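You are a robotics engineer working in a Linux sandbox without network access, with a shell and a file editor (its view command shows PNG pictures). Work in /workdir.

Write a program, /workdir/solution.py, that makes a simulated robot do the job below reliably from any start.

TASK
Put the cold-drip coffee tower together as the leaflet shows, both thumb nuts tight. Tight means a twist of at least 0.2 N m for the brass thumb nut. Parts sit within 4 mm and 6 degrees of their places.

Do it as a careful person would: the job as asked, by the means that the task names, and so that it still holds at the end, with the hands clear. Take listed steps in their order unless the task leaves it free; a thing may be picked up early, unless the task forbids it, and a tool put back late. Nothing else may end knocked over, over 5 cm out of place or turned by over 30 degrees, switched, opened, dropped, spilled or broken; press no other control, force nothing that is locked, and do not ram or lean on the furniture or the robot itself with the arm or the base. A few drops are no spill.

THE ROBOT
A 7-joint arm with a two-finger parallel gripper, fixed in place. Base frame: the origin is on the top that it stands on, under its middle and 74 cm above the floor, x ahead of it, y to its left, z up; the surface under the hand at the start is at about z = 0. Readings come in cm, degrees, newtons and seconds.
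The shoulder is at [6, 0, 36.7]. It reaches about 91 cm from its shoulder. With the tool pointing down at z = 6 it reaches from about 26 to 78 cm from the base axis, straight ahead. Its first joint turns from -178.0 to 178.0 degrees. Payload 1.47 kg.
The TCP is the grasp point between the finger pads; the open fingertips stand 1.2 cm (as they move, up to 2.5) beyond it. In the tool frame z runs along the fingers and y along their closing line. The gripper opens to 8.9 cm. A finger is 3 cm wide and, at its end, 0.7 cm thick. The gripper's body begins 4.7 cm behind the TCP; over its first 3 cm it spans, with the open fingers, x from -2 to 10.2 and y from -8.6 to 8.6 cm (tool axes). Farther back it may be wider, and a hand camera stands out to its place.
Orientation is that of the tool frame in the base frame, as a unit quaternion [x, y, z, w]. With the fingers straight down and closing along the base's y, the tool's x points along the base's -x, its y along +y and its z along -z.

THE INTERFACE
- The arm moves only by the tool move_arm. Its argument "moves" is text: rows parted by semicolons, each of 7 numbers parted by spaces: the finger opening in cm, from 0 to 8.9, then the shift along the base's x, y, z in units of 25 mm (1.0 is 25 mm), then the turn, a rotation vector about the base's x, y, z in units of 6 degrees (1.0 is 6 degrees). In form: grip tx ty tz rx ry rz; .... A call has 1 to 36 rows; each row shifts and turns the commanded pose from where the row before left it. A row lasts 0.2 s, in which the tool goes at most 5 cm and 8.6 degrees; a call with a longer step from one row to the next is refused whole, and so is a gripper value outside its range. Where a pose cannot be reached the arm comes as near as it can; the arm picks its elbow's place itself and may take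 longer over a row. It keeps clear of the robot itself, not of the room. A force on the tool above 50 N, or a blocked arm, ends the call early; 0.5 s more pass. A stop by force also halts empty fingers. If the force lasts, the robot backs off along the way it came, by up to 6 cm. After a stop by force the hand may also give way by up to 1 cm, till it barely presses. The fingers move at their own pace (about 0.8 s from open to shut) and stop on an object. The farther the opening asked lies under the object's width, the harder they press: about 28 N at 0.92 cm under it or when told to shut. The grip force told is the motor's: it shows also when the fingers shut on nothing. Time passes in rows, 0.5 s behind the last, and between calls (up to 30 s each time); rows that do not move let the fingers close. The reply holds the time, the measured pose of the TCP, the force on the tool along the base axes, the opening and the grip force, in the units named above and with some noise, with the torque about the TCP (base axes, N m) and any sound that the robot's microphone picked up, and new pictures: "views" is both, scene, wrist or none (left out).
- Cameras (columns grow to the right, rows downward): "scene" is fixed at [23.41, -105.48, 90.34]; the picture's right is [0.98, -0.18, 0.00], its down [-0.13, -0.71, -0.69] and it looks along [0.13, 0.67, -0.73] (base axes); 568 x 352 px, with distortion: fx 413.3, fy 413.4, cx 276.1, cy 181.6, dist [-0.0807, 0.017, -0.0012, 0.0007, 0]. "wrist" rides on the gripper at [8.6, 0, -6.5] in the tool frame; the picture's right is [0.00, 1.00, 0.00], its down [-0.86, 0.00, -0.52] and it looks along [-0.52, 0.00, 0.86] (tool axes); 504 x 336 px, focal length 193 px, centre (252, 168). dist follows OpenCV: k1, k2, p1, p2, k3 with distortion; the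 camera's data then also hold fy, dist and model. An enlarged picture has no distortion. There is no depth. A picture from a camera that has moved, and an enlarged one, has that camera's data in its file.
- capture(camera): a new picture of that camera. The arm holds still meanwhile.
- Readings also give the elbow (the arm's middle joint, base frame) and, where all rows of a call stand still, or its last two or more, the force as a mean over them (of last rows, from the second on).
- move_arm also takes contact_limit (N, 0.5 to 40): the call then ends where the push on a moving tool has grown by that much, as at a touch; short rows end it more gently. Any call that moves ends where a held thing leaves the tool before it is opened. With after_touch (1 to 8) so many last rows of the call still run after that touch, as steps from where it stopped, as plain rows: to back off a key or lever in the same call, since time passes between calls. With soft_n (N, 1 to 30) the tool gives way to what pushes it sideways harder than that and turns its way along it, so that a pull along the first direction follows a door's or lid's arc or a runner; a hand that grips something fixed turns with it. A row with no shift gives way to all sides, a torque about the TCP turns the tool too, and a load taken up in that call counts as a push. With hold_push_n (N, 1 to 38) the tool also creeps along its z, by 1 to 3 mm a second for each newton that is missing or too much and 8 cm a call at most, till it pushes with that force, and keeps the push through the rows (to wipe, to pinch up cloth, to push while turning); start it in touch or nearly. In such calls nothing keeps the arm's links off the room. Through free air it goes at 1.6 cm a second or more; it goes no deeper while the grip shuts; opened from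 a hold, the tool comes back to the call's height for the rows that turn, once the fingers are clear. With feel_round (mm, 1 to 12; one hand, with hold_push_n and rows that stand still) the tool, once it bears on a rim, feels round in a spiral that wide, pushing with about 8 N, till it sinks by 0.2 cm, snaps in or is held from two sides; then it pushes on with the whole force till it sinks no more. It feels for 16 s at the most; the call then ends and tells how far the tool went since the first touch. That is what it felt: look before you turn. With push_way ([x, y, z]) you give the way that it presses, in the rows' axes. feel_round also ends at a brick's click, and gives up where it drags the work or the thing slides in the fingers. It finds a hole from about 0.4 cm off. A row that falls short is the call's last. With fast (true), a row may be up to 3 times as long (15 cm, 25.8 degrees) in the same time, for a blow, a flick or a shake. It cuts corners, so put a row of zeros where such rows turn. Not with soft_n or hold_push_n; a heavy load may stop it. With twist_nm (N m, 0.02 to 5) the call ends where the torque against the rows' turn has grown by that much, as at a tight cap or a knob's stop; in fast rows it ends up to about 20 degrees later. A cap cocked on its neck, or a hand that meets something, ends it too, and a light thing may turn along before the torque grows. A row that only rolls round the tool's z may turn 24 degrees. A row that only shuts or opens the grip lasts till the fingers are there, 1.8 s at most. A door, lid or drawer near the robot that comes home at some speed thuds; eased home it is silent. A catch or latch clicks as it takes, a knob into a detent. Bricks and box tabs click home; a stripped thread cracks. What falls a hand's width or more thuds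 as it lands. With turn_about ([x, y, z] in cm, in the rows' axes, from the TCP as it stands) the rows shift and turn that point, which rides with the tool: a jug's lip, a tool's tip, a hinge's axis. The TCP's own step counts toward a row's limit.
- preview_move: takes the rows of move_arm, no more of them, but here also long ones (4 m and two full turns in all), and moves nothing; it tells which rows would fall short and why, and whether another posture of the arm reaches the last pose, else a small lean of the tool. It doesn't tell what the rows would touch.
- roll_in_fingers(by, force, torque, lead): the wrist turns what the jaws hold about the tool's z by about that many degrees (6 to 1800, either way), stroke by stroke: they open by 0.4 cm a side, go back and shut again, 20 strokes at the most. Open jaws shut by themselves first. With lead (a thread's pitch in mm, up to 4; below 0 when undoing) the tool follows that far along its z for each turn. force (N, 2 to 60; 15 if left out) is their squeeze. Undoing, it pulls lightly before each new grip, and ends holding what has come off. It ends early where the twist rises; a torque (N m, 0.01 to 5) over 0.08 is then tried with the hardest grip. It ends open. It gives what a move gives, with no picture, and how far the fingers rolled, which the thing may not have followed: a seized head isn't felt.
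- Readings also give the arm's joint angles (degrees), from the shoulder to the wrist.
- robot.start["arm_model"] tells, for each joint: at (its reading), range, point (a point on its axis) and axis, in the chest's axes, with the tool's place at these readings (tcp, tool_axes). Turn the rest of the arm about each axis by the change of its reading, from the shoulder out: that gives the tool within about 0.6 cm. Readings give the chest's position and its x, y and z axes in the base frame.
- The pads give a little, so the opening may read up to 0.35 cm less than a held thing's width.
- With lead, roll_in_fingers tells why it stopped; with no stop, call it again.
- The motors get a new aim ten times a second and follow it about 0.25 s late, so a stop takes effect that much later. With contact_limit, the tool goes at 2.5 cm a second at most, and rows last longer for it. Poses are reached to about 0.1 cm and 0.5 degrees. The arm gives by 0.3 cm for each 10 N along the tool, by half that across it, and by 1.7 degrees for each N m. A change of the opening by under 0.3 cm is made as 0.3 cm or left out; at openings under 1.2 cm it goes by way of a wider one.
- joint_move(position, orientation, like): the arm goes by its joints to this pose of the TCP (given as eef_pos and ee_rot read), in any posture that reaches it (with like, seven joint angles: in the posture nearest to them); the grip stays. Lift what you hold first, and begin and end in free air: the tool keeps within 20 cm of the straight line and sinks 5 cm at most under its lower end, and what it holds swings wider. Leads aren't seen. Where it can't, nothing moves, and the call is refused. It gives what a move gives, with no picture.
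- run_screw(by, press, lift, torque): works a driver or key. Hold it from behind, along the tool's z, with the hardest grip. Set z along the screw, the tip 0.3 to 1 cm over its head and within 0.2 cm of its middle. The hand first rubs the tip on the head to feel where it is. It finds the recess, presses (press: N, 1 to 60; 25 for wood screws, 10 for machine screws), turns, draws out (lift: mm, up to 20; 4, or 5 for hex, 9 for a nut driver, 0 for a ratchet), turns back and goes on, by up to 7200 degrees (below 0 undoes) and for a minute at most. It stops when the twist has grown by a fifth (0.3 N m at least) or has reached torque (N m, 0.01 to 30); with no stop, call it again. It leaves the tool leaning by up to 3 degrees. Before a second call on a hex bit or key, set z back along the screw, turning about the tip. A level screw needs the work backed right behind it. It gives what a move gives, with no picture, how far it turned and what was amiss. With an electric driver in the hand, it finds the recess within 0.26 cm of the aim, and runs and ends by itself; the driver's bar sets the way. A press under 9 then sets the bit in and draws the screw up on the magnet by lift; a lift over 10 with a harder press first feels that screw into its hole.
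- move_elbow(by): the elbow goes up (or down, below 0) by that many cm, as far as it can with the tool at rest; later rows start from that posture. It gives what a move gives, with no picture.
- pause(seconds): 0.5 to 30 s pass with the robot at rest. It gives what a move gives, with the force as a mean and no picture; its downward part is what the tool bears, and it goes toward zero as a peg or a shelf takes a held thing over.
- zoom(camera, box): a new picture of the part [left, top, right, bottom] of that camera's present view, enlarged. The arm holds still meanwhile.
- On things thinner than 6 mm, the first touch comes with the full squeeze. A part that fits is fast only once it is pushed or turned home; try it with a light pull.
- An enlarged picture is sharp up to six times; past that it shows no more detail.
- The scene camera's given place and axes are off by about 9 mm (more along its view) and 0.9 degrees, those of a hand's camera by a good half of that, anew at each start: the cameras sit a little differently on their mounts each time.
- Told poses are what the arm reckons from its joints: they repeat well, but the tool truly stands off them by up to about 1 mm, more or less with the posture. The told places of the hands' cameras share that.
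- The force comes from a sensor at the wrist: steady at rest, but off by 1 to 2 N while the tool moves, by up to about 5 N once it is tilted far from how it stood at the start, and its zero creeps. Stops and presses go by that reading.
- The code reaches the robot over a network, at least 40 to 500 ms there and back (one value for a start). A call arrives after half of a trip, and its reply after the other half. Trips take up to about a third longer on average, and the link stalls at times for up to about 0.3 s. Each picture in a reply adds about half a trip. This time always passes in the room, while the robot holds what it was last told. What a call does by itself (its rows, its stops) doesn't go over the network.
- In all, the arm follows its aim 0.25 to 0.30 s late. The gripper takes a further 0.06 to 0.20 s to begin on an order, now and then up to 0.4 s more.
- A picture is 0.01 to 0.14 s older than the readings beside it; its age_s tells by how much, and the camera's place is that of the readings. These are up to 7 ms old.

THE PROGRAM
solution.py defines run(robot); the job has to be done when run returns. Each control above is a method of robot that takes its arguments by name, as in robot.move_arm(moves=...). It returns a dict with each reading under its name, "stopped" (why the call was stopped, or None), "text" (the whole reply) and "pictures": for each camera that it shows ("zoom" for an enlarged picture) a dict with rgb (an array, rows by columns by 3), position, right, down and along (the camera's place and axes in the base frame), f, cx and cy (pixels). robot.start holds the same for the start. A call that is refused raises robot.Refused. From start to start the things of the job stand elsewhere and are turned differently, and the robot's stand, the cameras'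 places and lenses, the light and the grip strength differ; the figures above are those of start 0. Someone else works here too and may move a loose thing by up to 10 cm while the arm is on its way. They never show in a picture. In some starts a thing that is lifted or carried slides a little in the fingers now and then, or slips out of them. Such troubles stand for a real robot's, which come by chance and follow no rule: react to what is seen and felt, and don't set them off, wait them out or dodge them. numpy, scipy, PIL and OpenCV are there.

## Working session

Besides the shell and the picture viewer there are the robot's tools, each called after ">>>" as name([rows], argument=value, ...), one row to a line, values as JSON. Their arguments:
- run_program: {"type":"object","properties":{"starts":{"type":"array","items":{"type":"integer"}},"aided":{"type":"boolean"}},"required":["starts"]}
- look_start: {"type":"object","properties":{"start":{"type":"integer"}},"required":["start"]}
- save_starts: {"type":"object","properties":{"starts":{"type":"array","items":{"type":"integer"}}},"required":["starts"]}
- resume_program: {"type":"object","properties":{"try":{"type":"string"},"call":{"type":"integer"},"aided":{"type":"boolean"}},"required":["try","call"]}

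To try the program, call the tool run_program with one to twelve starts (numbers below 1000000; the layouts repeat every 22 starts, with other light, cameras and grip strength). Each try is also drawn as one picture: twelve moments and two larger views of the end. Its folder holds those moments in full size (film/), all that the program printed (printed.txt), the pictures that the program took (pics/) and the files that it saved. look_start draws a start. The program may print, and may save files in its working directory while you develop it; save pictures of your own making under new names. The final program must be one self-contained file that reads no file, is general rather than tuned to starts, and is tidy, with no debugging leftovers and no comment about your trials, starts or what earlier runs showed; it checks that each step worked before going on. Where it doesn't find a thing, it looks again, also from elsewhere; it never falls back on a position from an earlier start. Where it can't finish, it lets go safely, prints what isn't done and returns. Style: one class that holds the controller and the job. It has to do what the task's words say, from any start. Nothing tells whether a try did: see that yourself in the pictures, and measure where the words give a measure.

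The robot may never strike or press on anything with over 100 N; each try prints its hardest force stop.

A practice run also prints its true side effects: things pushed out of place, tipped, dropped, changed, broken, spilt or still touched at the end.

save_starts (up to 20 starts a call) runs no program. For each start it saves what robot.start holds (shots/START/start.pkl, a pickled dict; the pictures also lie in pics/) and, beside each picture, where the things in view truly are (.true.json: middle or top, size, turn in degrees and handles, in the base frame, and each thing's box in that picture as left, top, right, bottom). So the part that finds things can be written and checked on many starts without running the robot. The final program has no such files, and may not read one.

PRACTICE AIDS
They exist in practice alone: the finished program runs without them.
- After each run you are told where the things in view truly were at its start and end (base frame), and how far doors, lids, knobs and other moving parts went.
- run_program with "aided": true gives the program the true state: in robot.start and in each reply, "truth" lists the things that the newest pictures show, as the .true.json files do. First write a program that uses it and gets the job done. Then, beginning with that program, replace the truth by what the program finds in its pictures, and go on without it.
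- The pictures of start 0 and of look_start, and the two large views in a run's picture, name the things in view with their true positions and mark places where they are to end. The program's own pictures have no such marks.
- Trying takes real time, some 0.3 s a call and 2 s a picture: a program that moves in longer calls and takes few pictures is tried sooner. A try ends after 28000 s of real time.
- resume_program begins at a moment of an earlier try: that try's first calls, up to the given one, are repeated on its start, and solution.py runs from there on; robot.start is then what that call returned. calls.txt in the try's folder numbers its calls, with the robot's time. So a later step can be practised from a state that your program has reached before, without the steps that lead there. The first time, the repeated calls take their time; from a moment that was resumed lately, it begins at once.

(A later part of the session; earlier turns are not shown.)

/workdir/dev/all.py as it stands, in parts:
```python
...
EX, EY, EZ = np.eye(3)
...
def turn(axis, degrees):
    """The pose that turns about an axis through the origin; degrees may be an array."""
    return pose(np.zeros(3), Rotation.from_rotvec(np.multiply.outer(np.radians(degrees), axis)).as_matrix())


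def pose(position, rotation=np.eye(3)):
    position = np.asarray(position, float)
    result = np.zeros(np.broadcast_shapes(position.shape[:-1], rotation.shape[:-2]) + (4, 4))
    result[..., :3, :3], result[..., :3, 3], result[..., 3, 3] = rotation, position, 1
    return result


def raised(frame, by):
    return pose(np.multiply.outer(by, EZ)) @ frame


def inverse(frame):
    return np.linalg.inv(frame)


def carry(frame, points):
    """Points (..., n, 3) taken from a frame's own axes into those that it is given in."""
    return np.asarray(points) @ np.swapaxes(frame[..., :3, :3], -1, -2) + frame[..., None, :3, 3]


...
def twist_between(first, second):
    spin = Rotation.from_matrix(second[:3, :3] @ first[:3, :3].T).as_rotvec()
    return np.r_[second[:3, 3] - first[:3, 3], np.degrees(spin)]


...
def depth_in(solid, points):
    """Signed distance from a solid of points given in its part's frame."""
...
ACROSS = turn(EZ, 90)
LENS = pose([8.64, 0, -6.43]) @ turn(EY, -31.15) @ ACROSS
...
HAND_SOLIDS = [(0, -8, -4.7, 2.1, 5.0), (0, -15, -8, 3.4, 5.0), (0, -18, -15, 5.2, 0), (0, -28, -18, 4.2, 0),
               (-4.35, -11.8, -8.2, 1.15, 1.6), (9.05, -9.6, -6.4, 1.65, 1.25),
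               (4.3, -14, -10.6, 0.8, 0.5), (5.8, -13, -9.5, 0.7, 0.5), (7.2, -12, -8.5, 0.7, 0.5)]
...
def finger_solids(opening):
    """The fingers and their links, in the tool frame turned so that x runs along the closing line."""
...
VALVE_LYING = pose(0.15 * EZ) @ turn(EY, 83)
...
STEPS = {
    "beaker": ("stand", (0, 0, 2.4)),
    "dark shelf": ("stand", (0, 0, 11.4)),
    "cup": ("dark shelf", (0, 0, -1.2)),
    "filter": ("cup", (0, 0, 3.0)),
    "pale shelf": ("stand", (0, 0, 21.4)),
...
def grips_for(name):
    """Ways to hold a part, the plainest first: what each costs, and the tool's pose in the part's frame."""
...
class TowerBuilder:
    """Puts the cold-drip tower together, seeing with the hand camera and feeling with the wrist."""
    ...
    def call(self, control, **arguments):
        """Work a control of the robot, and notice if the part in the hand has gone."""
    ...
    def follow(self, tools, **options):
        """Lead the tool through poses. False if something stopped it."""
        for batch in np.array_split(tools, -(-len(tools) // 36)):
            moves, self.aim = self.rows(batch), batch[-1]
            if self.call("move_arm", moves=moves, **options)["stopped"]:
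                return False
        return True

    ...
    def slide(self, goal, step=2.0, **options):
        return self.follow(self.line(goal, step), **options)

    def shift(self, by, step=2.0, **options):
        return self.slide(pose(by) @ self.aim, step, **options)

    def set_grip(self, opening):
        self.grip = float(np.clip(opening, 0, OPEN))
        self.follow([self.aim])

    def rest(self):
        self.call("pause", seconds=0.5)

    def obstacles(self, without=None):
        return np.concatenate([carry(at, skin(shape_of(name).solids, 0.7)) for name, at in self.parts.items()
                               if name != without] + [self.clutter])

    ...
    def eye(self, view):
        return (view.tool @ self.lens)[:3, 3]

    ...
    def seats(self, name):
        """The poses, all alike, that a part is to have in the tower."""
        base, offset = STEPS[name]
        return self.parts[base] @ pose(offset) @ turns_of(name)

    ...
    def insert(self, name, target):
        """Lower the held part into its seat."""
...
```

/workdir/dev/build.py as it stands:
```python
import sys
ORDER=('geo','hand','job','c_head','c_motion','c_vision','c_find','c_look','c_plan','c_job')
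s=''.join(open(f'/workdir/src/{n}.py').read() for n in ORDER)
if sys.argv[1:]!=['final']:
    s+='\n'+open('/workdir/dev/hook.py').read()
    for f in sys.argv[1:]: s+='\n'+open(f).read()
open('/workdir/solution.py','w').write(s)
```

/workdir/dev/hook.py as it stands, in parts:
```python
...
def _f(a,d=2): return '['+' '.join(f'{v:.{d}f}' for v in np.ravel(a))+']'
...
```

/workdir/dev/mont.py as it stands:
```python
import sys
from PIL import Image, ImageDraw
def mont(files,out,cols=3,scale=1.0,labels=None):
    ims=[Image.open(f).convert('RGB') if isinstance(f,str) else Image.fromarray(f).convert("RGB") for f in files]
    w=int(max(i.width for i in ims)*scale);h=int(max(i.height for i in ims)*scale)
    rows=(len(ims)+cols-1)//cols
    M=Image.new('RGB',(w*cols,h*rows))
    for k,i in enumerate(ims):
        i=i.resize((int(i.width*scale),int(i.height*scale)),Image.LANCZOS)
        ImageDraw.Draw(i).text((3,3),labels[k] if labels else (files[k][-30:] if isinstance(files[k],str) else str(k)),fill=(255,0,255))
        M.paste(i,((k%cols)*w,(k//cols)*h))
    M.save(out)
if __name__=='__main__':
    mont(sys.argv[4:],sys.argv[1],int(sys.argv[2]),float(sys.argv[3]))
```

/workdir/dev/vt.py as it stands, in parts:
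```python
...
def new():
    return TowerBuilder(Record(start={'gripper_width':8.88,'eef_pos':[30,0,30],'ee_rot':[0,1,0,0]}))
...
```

View /workdir/v/a.png

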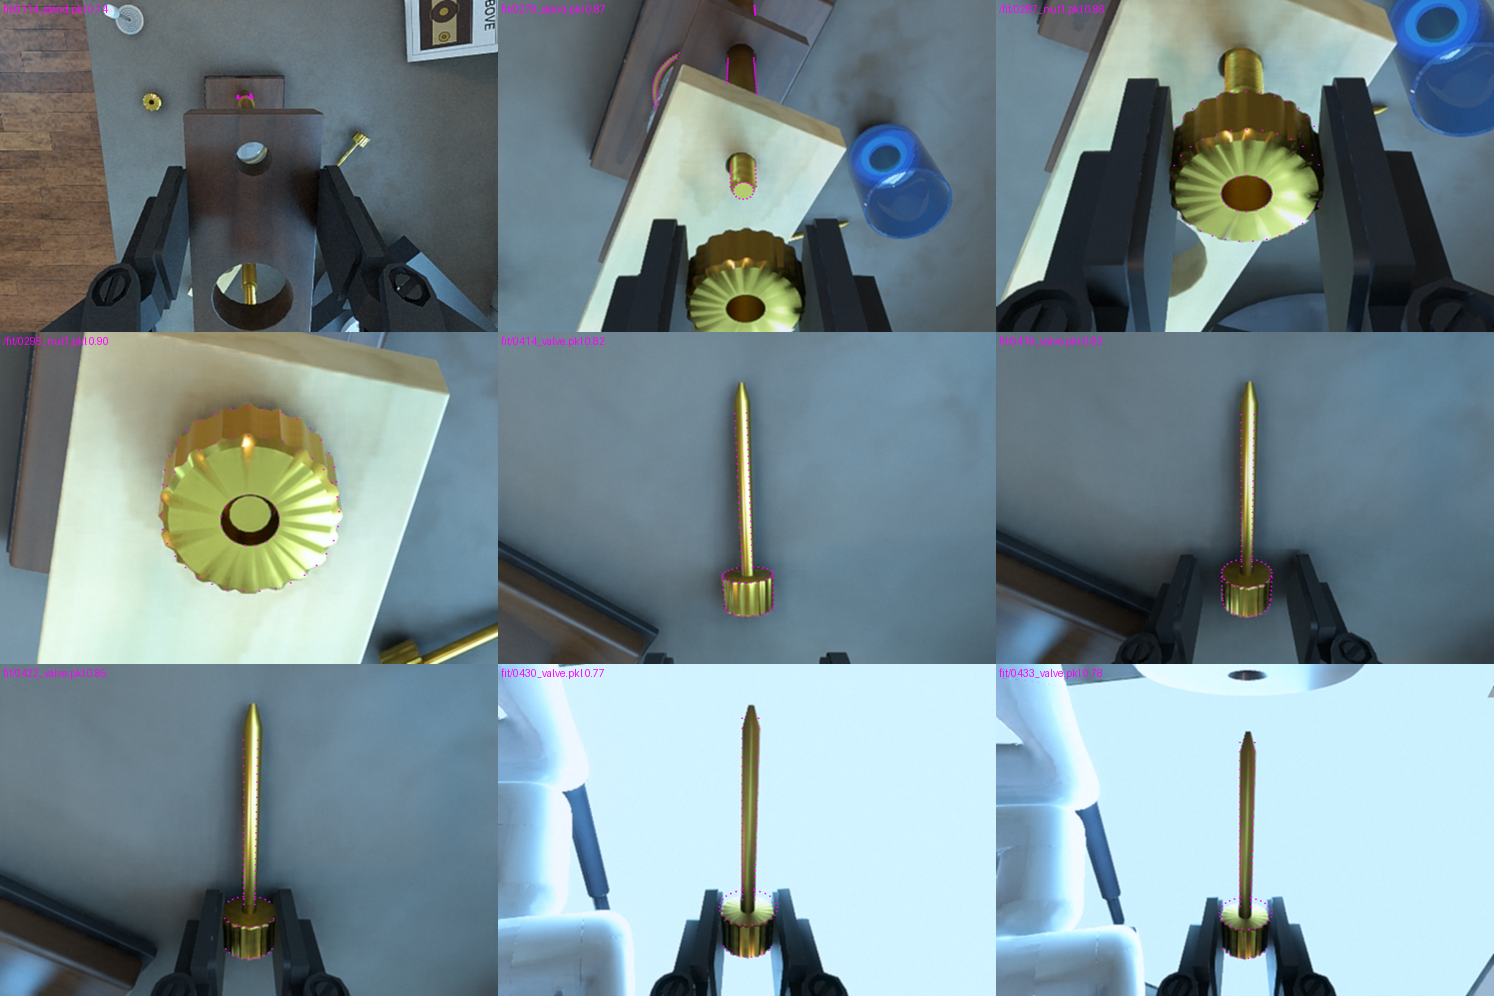

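```bash
cd /workdir && cat > /tmp/a.py <<'E'
import sys; sys.path.insert(0,'/workdir/dev')
from vt import *
v=new(); v.parts={'stand':pose([45,0,0])}
for n in STEPS: v.parts[n]=v.seats(n)[0]
seat=v.parts.pop('valve'); cloud=v.obstacles()
for c,g in grips_for('valve'):
    out=[]
    for drop in (0,1,1.6,2,2.5,3,3.5):
        T=raised(seat,drop)@turn(EZ,np.arange(0,360,30))@g
        HS=[(HAND_SOLIDS,np.eye(4)),(finger_solids(3.4),ACROSS)]
        gap=[min(depth_in(s,carry(inverse(t@f),cloud)).min() for S,f in HS for s in S) for t in T]
        out.append(round(float(max(gap)),1))
    cam=(g@LENS)[:3,3]; tool=VALVE_LYING@g
    print(f'{c:.2f} lean at put {np.degrees(np.arccos(-g[2,2])):.0f} pick {np.degrees(np.arctan2(tool[0,2],-tool[2,2])):.0f} cam',np.round(cam,1),'tip in tool',np.round(inverse(g)[:3,3],1),out)
E
python3 /tmp/a.py
cat > dev/x_torque.py <<'E'
def _build(s):
    say=s.robot.say
    T=s.parts['nut 1']; g=grips_for('nut 1')[0][1]
    tool=pose((T@g)[:3,3],s.aim[:3,:3]); s.set_grip(4.2); s.slide(raised(tool,2)); s.slide(tool,.5,contact_limit=5); s.set_grip(0)
    def st():
        s.rest(); r=s.robot.capture(camera='scene'); say(_f(s.reading['moment']),_f(s.reading['contact_force'],1),s.reading['gripper_force'],_f(twist_between(tool,s.tool)[5:]),[(t['name'][-5:],t['yaw']) for t in s.robot.truth if 'nut' in t['name'] or 'stand' in t['name']])
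    st()
    for d in [-.6]*5+[-1.2]*4+[1.2]*6+[2.4]*4:
        s.follow([s.aim@turn(EZ,-d)]); st()
    s.set_grip(4.2); s.shift(7*EZ)
TowerBuilder.build=_build
E
python3 dev/build.py dev/x_torque.py; ls runs/016_start2/ck*; echo /workdir/runs/016_start2/ck_295_nut2.pkl > dev/resume; sed -n '293,296p' runs/016_start2/calls.txt | cut -c1-120
```

```text
0.00 lean at put 43 pick -40 cam [-12.6  -0.    7.7] tip in tool [ 4.6 -0.   7.8] [-0.3, 0.1, 0.5, 0.9, 1.4, 1.9, 2.4]
0.25 lean at put 33 pick -50 cam [-12.5  -0.    9.7] tip in tool [ 3.4 -0.   8.5] [-0.3, 0.1, 0.6, 1.0, 1.5, 2.0, 2.5]
0.25 lean at put 53 pick -30 cam [-12.3  -0.    5.7] tip in tool [ 5.8 -0.   6.8] [-0.3, 0.0, 0.5, 0.9, 1.4, 1.9, 2.4]
0.50 lean at put 23 pick -60 cam [-12.1  -0.   11.6] tip in tool [ 2.1 -0.   9. ] [-0.3, 0.2, 0.7, 1.1, 1.6, 2.1, 2.6]
0.50 lean at put 63 pick -20 cam [-11.5  -0.    4. ] tip in tool [ 7.  -0.   5.7] [-0.3, 0.2, 0.8, 1.2, 1.7, 2.2, 2.7]
0.75 lean at put 73 pick -10 cam [-10.4   0.    2.2] tip in tool [ 7.7 -0.   4.2] [-0.3, 0.3, 0.9, 1.3, 1.8, 2.3, 2.8]
1.00 lean at put 83 pick 0 cam [-9.   0.   0.5] tip in tool [ 8.  -0.   2.5] [-0.3, 0.3, 0.9, 1.3, 1.8, 2.3, 2.8]
1.00 lean at put 83 pick 0 cam [-6.9  0.  17.6] tip in tool [-8.  -0.   2.5] [-0.3, 0.3, 0.9, 1.3, 1.8, 2.3, 2.8]
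1.25 lean at put 93 pick 10 cam [-7.8  0.  -1. ] tip in tool [ 8.  -0.   1.4] [-0.3, 0.2, 0.8, 1.2, 1.7, 2.2, 2.7]
1.50 lean at put 93 pick 10 cam [-8.7  0.  16.2] tip in tool [-8.  -0.   1.4] [-0.3, 0.2, 0.8, 1.2, 1.7, 2.2, 2.7]
1.50 lean at put 73 pick -10 cam [-5.4  0.  18.8] tip in tool [-7.7 -0.   4.2] [-0.3, 0.3, 0.9, 1.3, 1.8, 2.3, 2.8]
1.50 lean at put 103 pick 20 cam [-6.3  0.  -2.1] tip in tool [ 8.1 -0.   0.2] [-0.3, 0.0, 0.6, 1.0, 1.4, 1.9, 2.4]
1.75 lean at put 113 pick 30 cam [-4.6  0.  -2.6] tip in tool [ 8.1 -0.  -1.2] [-0.3, 0.0, 0.5, 0.8, 1.0, 1.1, 0.9]
2.00 lean at put 103 pick 20 cam [-10.2   0.   14.8] tip in tool [-8.1 -0.   0.2] [-0.3, 0.0, 0.6, 1.0, 1.5, 1.9, 2.4]
2.00 lean at put 63 pick -20 cam [-3.7  0.  19.4] tip in tool [-7.  -0.   5.7] [-0.3, 0.2, 0.8, 1.2, 1.7, 2.2, 2.7]
2.50 lean at put 113 pick 30 cam [-11.4   0.   13.3] tip in tool [-8.1  0.  -1.2] [-0.3, 0.0, 0.5, 0.9, 1.3, 1.8, 2.3]
2.50 lean at put 53 pick -30 cam [-1.9  0.  19.5] tip in tool [-5.8 -0.   6.8] [-0.3, 0.0, 0.5, 0.9, 1.4, 1.9, 2.4]
3.00 lean at put 123 pick 40 cam [-12.2   0.   11.5] tip in tool [-7.6  0.  -2.5] [-0.3, -0.2, 0.2, 0.5, 1.0, 1.4, 1.8]
3.50 lean at put 133 pick 50 cam [-12.6   0.    9.5] tip in tool [-6.9  0.  -3.7] [-0.3, -0.3, -0.0, 0.1, 0.5, 0.8, 1.1]
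4.00 lean at put 143 pick 60 cam [-12.6   0.    7.5] tip in tool [-5.9  0.  -4.9] [-0.4, -0.2, -0.4, -0.3, -0.1, -0.3, -0.1]
runs/016_start2/ck_105_darkshelf.pkl
runs/016_start2/ck_134_cup.pkl
runs/016_start2/ck_171_filter.pkl
runs/016_start2/ck_205_paleshelf.pkl
runs/016_start2/ck_239_nut1.pkl
runs/016_start2/ck_295_nut2.pkl
runs/016_start2/ck_341_tank.pkl
runs/016_start2/ck_378_lid.pkl
runs/016_start2/ck_409_valve.pkl
runs/016_start2/ck_542_crash.pkl
runs/016_start2/ck_65_beaker.pkl
runs/016_start2/ck_65_survey.pkl
293 551.8 s move_arm
294 553.0 s pause
295 553.1 s zoom
296 554.7 s move_arm
```

>>> resume_program(try="016_start2", call=294, aided=true)

```text
start 2: the program ran to its end; ended at 608 s after 65 calls; force stops 0; side effects: none; picture: runs/017_start2/film.png
truly, at the start (base frame, cm): coffee tower stand middle [24.4, -37.9, 12.1], turned 87.0 degrees; clear beaker middle [36.2, -53.9, 3.4], turned -82.0 degrees; dark shelf middle [24.9, -60.3, 0.7], turned -85.0 degrees; amber grounds cup middle [37.3, -67.0, 3.7], turned 143.0 degrees; coffee filter middle [27.3, -79.0, 3.0], turned 153.0 degrees; pale shelf middle [31.0, -16.1, 0.7], turned 93.0 degrees; blue water tank middle [9.5, -38.0, 4.6], turned -91.0 degrees; wooden tank lid middle [40.8, -4.1, 1.0], turned 76.0 degrees; brass drip valve middle [11.5, -27.5, 0.7], turned 125.0 degrees; brass thumb nut middle [37.9, -33.4, 0.8], turned -13.0 degrees; brass thumb nut middle [35.8, 5.1, 0.8], turned -21.0 degrees; wooden valve holder middle [39.5, -12.0, 2.0], turned 95.0 degrees
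truly, at the end (base frame, cm): coffee tower stand middle [24.4, -37.9, 12.1], turned 87.0 degrees; clear beaker middle [24.4, -37.9, 5.8], turned -80.0 degrees; dark shelf middle [24.4, -38.0, 12.1], turned -93.0 degrees; amber grounds cup middle [24.4, -38.0, 13.9], turned 97.0 degrees; pale shelf middle [24.4, -38.0, 22.1], turned 87.0 degrees; blue water tank middle [9.5, -38.0, 4.6], turned -91.0 degrees; wooden tank lid middle [40.8, -4.1, 1.0], turned 76.0 degrees; brass drip valve middle [11.5, -27.5, 0.7], turned 125.0 degrees; brass thumb nut middle [24.0, -44.7, 23.6], turned -120.0 degrees; brass thumb nut middle [35.8, 5.1, 0.8], turned -21.0 degrees
```

```bash
cd /workdir && d=$(ls -d runs/* | tail -1); echo $d; cut -d' ' -f3- $d/log.txt | cut -c1-200
```

```text
runs/017_start2
[0.11 0.05 0.01] [-0.1 -0.1 0.0] 28.2 [0.09] [('stand', 87.0), ('b nut', -123.0), ('b nut', -21.0)]
[0.17 -0.04 0.10] [-0.5 0.1 0.8] 27.8 [-0.16] [('stand', 87.0), ('b nut', -123.0), ('b nut', -21.0)]
[0.08 0.04 0.15] [-0.3 -0.9 -0.1] 27.5 [-0.81] [('stand', 87.0), ('b nut', -124.0), ('b nut', -21.0)]
[0.09 -0.01 0.35] [-0.2 -0.6 0.0] 27.7 [-1.45] [('stand', 87.0), ('b nut', -124.0), ('b nut', -21.0)]
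[0.17 0.00 0.21] [-0.1 -0.8 0.3] 27.5 [-1.78] [('stand', 87.0), ('b nut', -124.0), ('b nut', -21.0)]
[-0.01 0.03 0.25] [-0.2 -1.0 -0.2] 27.8 [-2.51] [('stand', 87.0), ('b nut', -125.0), ('b nut', -21.0)]
[0.06 0.06 0.31] [-0.6 0.5 0.7] 27.5 [-3.57] [('stand', 87.0), ('b nut', -125.0), ('b nut', -21.0)]
[0.14 0.13 0.23] [-1.5 2.1 1.3] 27.8 [-4.86] [('stand', 87.0), ('b nut', -125.0), ('b nut', -21.0)]
[0.14 -0.03 0.15] [1.1 2.3 0.4] 27.8 [-6.08] [('stand', 86.0), ('b nut', -126.0), ('b nut', -21.0)]
[0.12 0.01 0.16] [0.4 -1.3 -0.1] 27.9 [-7.21] [('stand', 86.0), ('b nut', -126.0), ('b nut', -21.0)]
[0.11 -0.03 -0.09] [0.6 -1.7 -2.6] 27.8 [-6.57] [('stand', 86.0), ('b nut', -126.0), ('b nut', -21.0)]
[0.14 -0.03 -0.04] [-0.1 -1.0 -3.0] 27.8 [-5.59] [('stand', 86.0), ('b nut', -126.0), ('b nut', -21.0)]
[0.06 0.02 0.01] [0.2 -1.8 -3.3] 27.5 [-4.21] [('stand', 86.0), ('b nut', -126.0), ('b nut', -21.0)]
[0.06 -0.01 -0.07] [0.2 -2.3 -2.8] 27.5 [-3.16] [('stand', 86.0), ('b nut', -126.0), ('b nut', -21.0)]
[0.06 0.02 -0.01] [0.1 -1.7 -3.0] 27.7 [-1.70] [('stand', 86.0), ('b nut', -125.0), ('b nut', -21.0)]
[0.16 -0.08 -0.11] [0.1 -1.5 -2.9] 28.3 [-0.81] [('stand', 86.0), ('b nut', -125.0), ('b nut', -21.0)]
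[0.02 0.01 -0.08] [0.2 -1.9 -3.2] 27.8 [1.88] [('stand', 86.0), ('b nut', -125.0), ('b nut', -21.0)]
[0.00 0.09 -0.13] [-0.1 -1.1 -2.4] 27.7 [3.99] [('stand', 87.0), ('b nut', -124.0), ('b nut', -21.0)]
[0.03 -0.02 0.02] [0.8 -1.3 -3.0] 27.7 [6.44] [('stand', 87.0), ('b nut', -122.0), ('b nut', -21.0)]
[0.11 0.14 -0.16] [0.3 -0.8 -2.5] 27.7 [8.99] [('stand', 87.0), ('b nut', -120.0), ('b nut', -21.0)]
END ['beaker', 'dark shelf', 'cup', 'filter', 'pale shelf', 'nut 1'] t 607.5
```

```bash
cd /workdir && cat > dev/x_torque.py <<'E'
def _build(s):
    say=s.robot.say
    T=s.parts['nut 1']; g=grips_for('nut 1')[0][1]
    tool=pose((T@g)[:3,3],s.aim[:3,:3]); s.set_grip(4.2); s.slide(raised(tool,2)); s.slide(tool,.5,contact_limit=5); s.set_grip(0)
    m=[]
    for k in range(8): s.rest(); m.append(s.reading['moment'][2])
    say('zero',_f(m))
    def yaws():
        s.robot.capture(camera='scene'); return [t['yaw'] for t in s.robot.truth if 'nut' in t['name'] or 'stand' in t['name']][:2]
    for d in [-2]*6+[2]*5:
        m=[]
        for k in range(4): s.follow([s.aim@turn(EZ,-d)]); m.append(s.reading['moment'][2])
        say(_f(twist_between(tool,s.tool)[5:],1),_f(m),_f(s.reading['contact_force'],1),yaws(),s.reading.get('sound'))
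    s.set_grip(4.2); s.shift(7*EZ)
TowerBuilder.build=_build
E
python3 dev/build.py dev/x_torque.py
```

```text
(no output)
```

>>> resume_program(try="016_start2", call=294, aided=true)

```text
start 2: the program ran to its end; ended at 615 s after 69 calls; force stops 0; side effects: none; picture: runs/018_start2/film.png
truly, at the start (base frame, cm): coffee tower stand middle [24.4, -37.9, 12.1], turned 87.0 degrees; clear beaker middle [36.2, -53.9, 3.4], turned -82.0 degrees; dark shelf middle [24.9, -60.3, 0.7], turned -85.0 degrees; amber grounds cup middle [37.3, -67.0, 3.7], turned 143.0 degrees; coffee filter middle [27.3, -79.0, 3.0], turned 153.0 degrees; pale shelf middle [31.0, -16.1, 0.7], turned 93.0 degrees; blue water tank middle [9.5, -38.0, 4.6], turned -91.0 degrees; wooden tank lid middle [40.8, -4.1, 1.0], turned 76.0 degrees; brass drip valve middle [11.5, -27.5, 0.7], turned 125.0 degrees; brass thumb nut middle [37.9, -33.4, 0.8], turned -13.0 degrees; brass thumb nut middle [35.8, 5.1, 0.8], turned -21.0 degrees; wooden valve holder middle [39.5, -12.0, 2.0], turned 95.0 degrees
truly, at the end (base frame, cm): coffee tower stand middle [24.4, -37.9, 12.1], turned 86.0 degrees; clear beaker middle [24.4, -37.9, 5.8], turned -80.0 degrees; dark shelf middle [24.4, -38.0, 12.1], turned -93.0 degrees; amber grounds cup middle [24.4, -38.0, 13.9], turned 97.0 degrees; pale shelf middle [24.4, -38.0, 22.1], turned 87.0 degrees; blue water tank middle [9.5, -38.0, 4.6], turned -91.0 degrees; wooden tank lid middle [40.8, -4.1, 1.0], turned 76.0 degrees; brass drip valve middle [11.5, -27.5, 0.7], turned 125.0 degrees; brass thumb nut middle [24.0, -44.7, 23.6], turned -107.0 degrees; brass thumb nut middle [35.8, 5.1, 0.8], turned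 -21.0 degrees
```

```bash
cd /workdir && d=$(ls -d runs/* | tail -1); echo $d; cut -d' ' -f3- $d/log.txt | cut -c1-200
```

```text
runs/018_start2
zero [-0.03 -0.05 -0.02 -0.01 -0.03 0.12 0.03 0.08]
[-7.7] [0.31 0.26 0.24 0.16] [2.3 0.5 -2.0] [87.0, -124.0] None
[-15.6] [0.24 0.22 0.21 0.15] [1.5 -0.8 -3.6] [87.0, -125.0] None
[-23.8] [0.14 0.11 0.09 0.00] [2.0 0.3 -3.6] [86.0, -125.0] None
[-31.1] [0.10 0.16 0.24 0.34] [0.1 -1.4 -3.5] [86.0, -125.0] None
[-39.4] [0.32 0.33 0.30 0.25] [0.9 -1.6 -4.1] [86.0, -126.0] None
[-47.5] [0.23 0.18 0.16 0.13] [0.5 -1.2 -3.5] [86.0, -126.0] None
[-40.1] [-0.20 -0.19 -0.14 -0.14] [0.4 -1.2 -3.6] [86.0, -125.0] None
[-32.1] [-0.12 -0.10 -0.05 -0.10] [0.1 -1.6 -4.0] [86.0, -125.0] None
[-24.5] [-0.14 -0.22 -0.29 -0.36] [0.1 -2.0 -5.1] [86.0, -123.0] None
[-16.2] [-0.34 -0.20 -0.21 -0.20] [0.5 -1.4 -3.7] [86.0, -115.0] None
[-8.2] [-0.17 -0.14 -0.10 -0.10] [0.5 -1.2 -3.8] [86.0, -107.0] None
END ['beaker', 'dark shelf', 'cup', 'filter', 'pale shelf', 'nut 1'] t 614.7
```

```bash
cd /workdir && cat > dev/x_torque.py <<'E'
def _build(s):
    say=s.robot.say
    T=s.parts['nut 1']; g=grips_for('nut 1')[0][1]
    tool=pose((T@g)[:3,3],s.aim[:3,:3]); s.set_grip(4.2); s.slide(raised(tool,2)); s.slide(tool,.5,contact_limit=5)
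    def yaws():
        s.robot.capture(camera='scene'); return [t['yaw'] for t in s.robot.truth if 'nut' in t['name'] or 'stand' in t['name']][:2]
    for by,f,t in ((60,60,.28),(60,60,.35),(60,60,.45),(60,60,.6),(60,60,1.0),(-20,60,1),(-20,60,1),(90,15,.1),(90,60,.15),(90,60,.2),(90,60,.25),(90,60,.3),(90,60,.4)):
        r=s.call('roll_in_fingers',by=by,force=f,torque=t,lead=1.25*np.sign(by))
        say('>>',by,f,t,r['stopped'],r['fingers rolled'],r['strokes'],yaws(),r.get('sound'),r['time'])
    print(r['text'])
    s.set_grip(4.2); s.shift(7*EZ)
TowerBuilder.build=_build
E
python3 dev/build.py dev/x_torque.py
```

```text
(no output)
```

>>> resume_program(try="016_start2", call=294, aided=true)

```text
start 2: the program ran to its end; ended at 723 s after 31 calls; force stops 0; side effects: none; picture: runs/019_start2/film.png
truly, at the start (base frame, cm): coffee tower stand middle [24.4, -37.9, 12.1], turned 87.0 degrees; clear beaker middle [36.2, -53.9, 3.4], turned -82.0 degrees; dark shelf middle [24.9, -60.3, 0.7], turned -85.0 degrees; amber grounds cup middle [37.3, -67.0, 3.7], turned 143.0 degrees; coffee filter middle [27.3, -79.0, 3.0], turned 153.0 degrees; pale shelf middle [31.0, -16.1, 0.7], turned 93.0 degrees; blue water tank middle [9.5, -38.0, 4.6], turned -91.0 degrees; wooden tank lid middle [40.8, -4.1, 1.0], turned 76.0 degrees; brass drip valve middle [11.5, -27.5, 0.7], turned 125.0 degrees; brass thumb nut middle [37.9, -33.4, 0.8], turned -13.0 degrees; brass thumb nut middle [35.8, 5.1, 0.8], turned -21.0 degrees; wooden valve holder middle [39.5, -12.0, 2.0], turned 95.0 degrees
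truly, at the end (base frame, cm): coffee tower stand middle [24.4, -37.9, 12.1], turned 86.0 degrees; clear beaker middle [24.4, -37.9, 5.8], turned -80.0 degrees; dark shelf middle [24.4, -38.0, 12.1], turned -93.0 degrees; amber grounds cup middle [24.4, -38.0, 13.9], turned 97.0 degrees; coffee filter middle [24.4, -38.0, 16.2], turned -177.0 degrees; pale shelf middle [24.5, -38.0, 22.1], turned 86.0 degrees; blue water tank middle [9.5, -38.0, 4.6], turned -91.0 degrees; wooden tank lid middle [40.8, -4.1, 1.0], turned 76.0 degrees; brass thumb nut middle [24.0, -44.7, 23.6], turned -125.0 degrees; brass thumb nut middle [35.8, 5.1, 0.8], turned -21.0 degrees
time: 720.1
eef_pos: [23.97, -44.73, 25.44]
ee_rot: [0.416, 0.909, 0.003, -0.003]
contact_force: [-0.4, -0.5, 0.0]
mean force: [-0.25, -0.59, -0.15]
moment: [0.09, -0.05, -0.01]
gripper_width: 3.92
gripper_force: 0.0
joint angles: [-2.8, 19.7, -69.8, 119.6, 22.5, 55.9, 144.6]
elbow: [17.29, -5.51, 63.7]
chest position: [0.01, 0.01, 36.73]
chest axes: [[1.0, 0.0, 0.0], [0.0, 1.0, 0.0], [0.0, 0.0, 1.0]]
fingers rolled: 90.0
strokes: 2
```

```bash
cd /workdir && d=$(ls -d runs/* | tail -1); echo $d; grep '>>\|Error' $d/log.txt | cut -d' ' -f3- | cut -c1-200
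```

```text
runs/019_start2
>> 60 60 0.28 the twist at the wrist rose to the torque asked for 0.0 2 [87.0, -124.0] None 570.0
>> 60 60 0.35 the twist at the wrist rose to the torque asked for 1.0 2 [87.0, -124.0] None 583.3
>> 60 60 0.45 None 60.0 1 [86.0, -125.0] None 591.4
>> 60 60 0.6 None 60.0 1 [86.0, -125.0] None 599.5
>> 60 60 1.0 None 60.0 1 [86.0, -125.0] None 606.5
>> -20 60 1 None -20.0 1 [86.0, -124.0] None 612.2
>> -20 60 1 None -20.0 1 [86.0, -122.0] None 617.9
>> 90 15 0.1 the twist at the wrist rose to the torque asked for 1.0 2 [86.0, -120.0] None 629.9
>> 90 60 0.15 the twist at the wrist rose to the torque asked for 0.0 2 [86.0, -121.0] None 643.1
>> 90 60 0.2 the twist at the wrist rose to the torque asked for 1.0 2 [86.0, -123.0] None 656.7
>> 90 60 0.25 the twist at the wrist rose to the torque asked for 1.0 2 [86.0, -123.0] None 670.0
>> 90 60 0.3 None 90.0 3 [86.0, -124.0] None 695.5
>> 90 60 0.4 None 90.0 2 [86.0, -125.0] None 720.1
```

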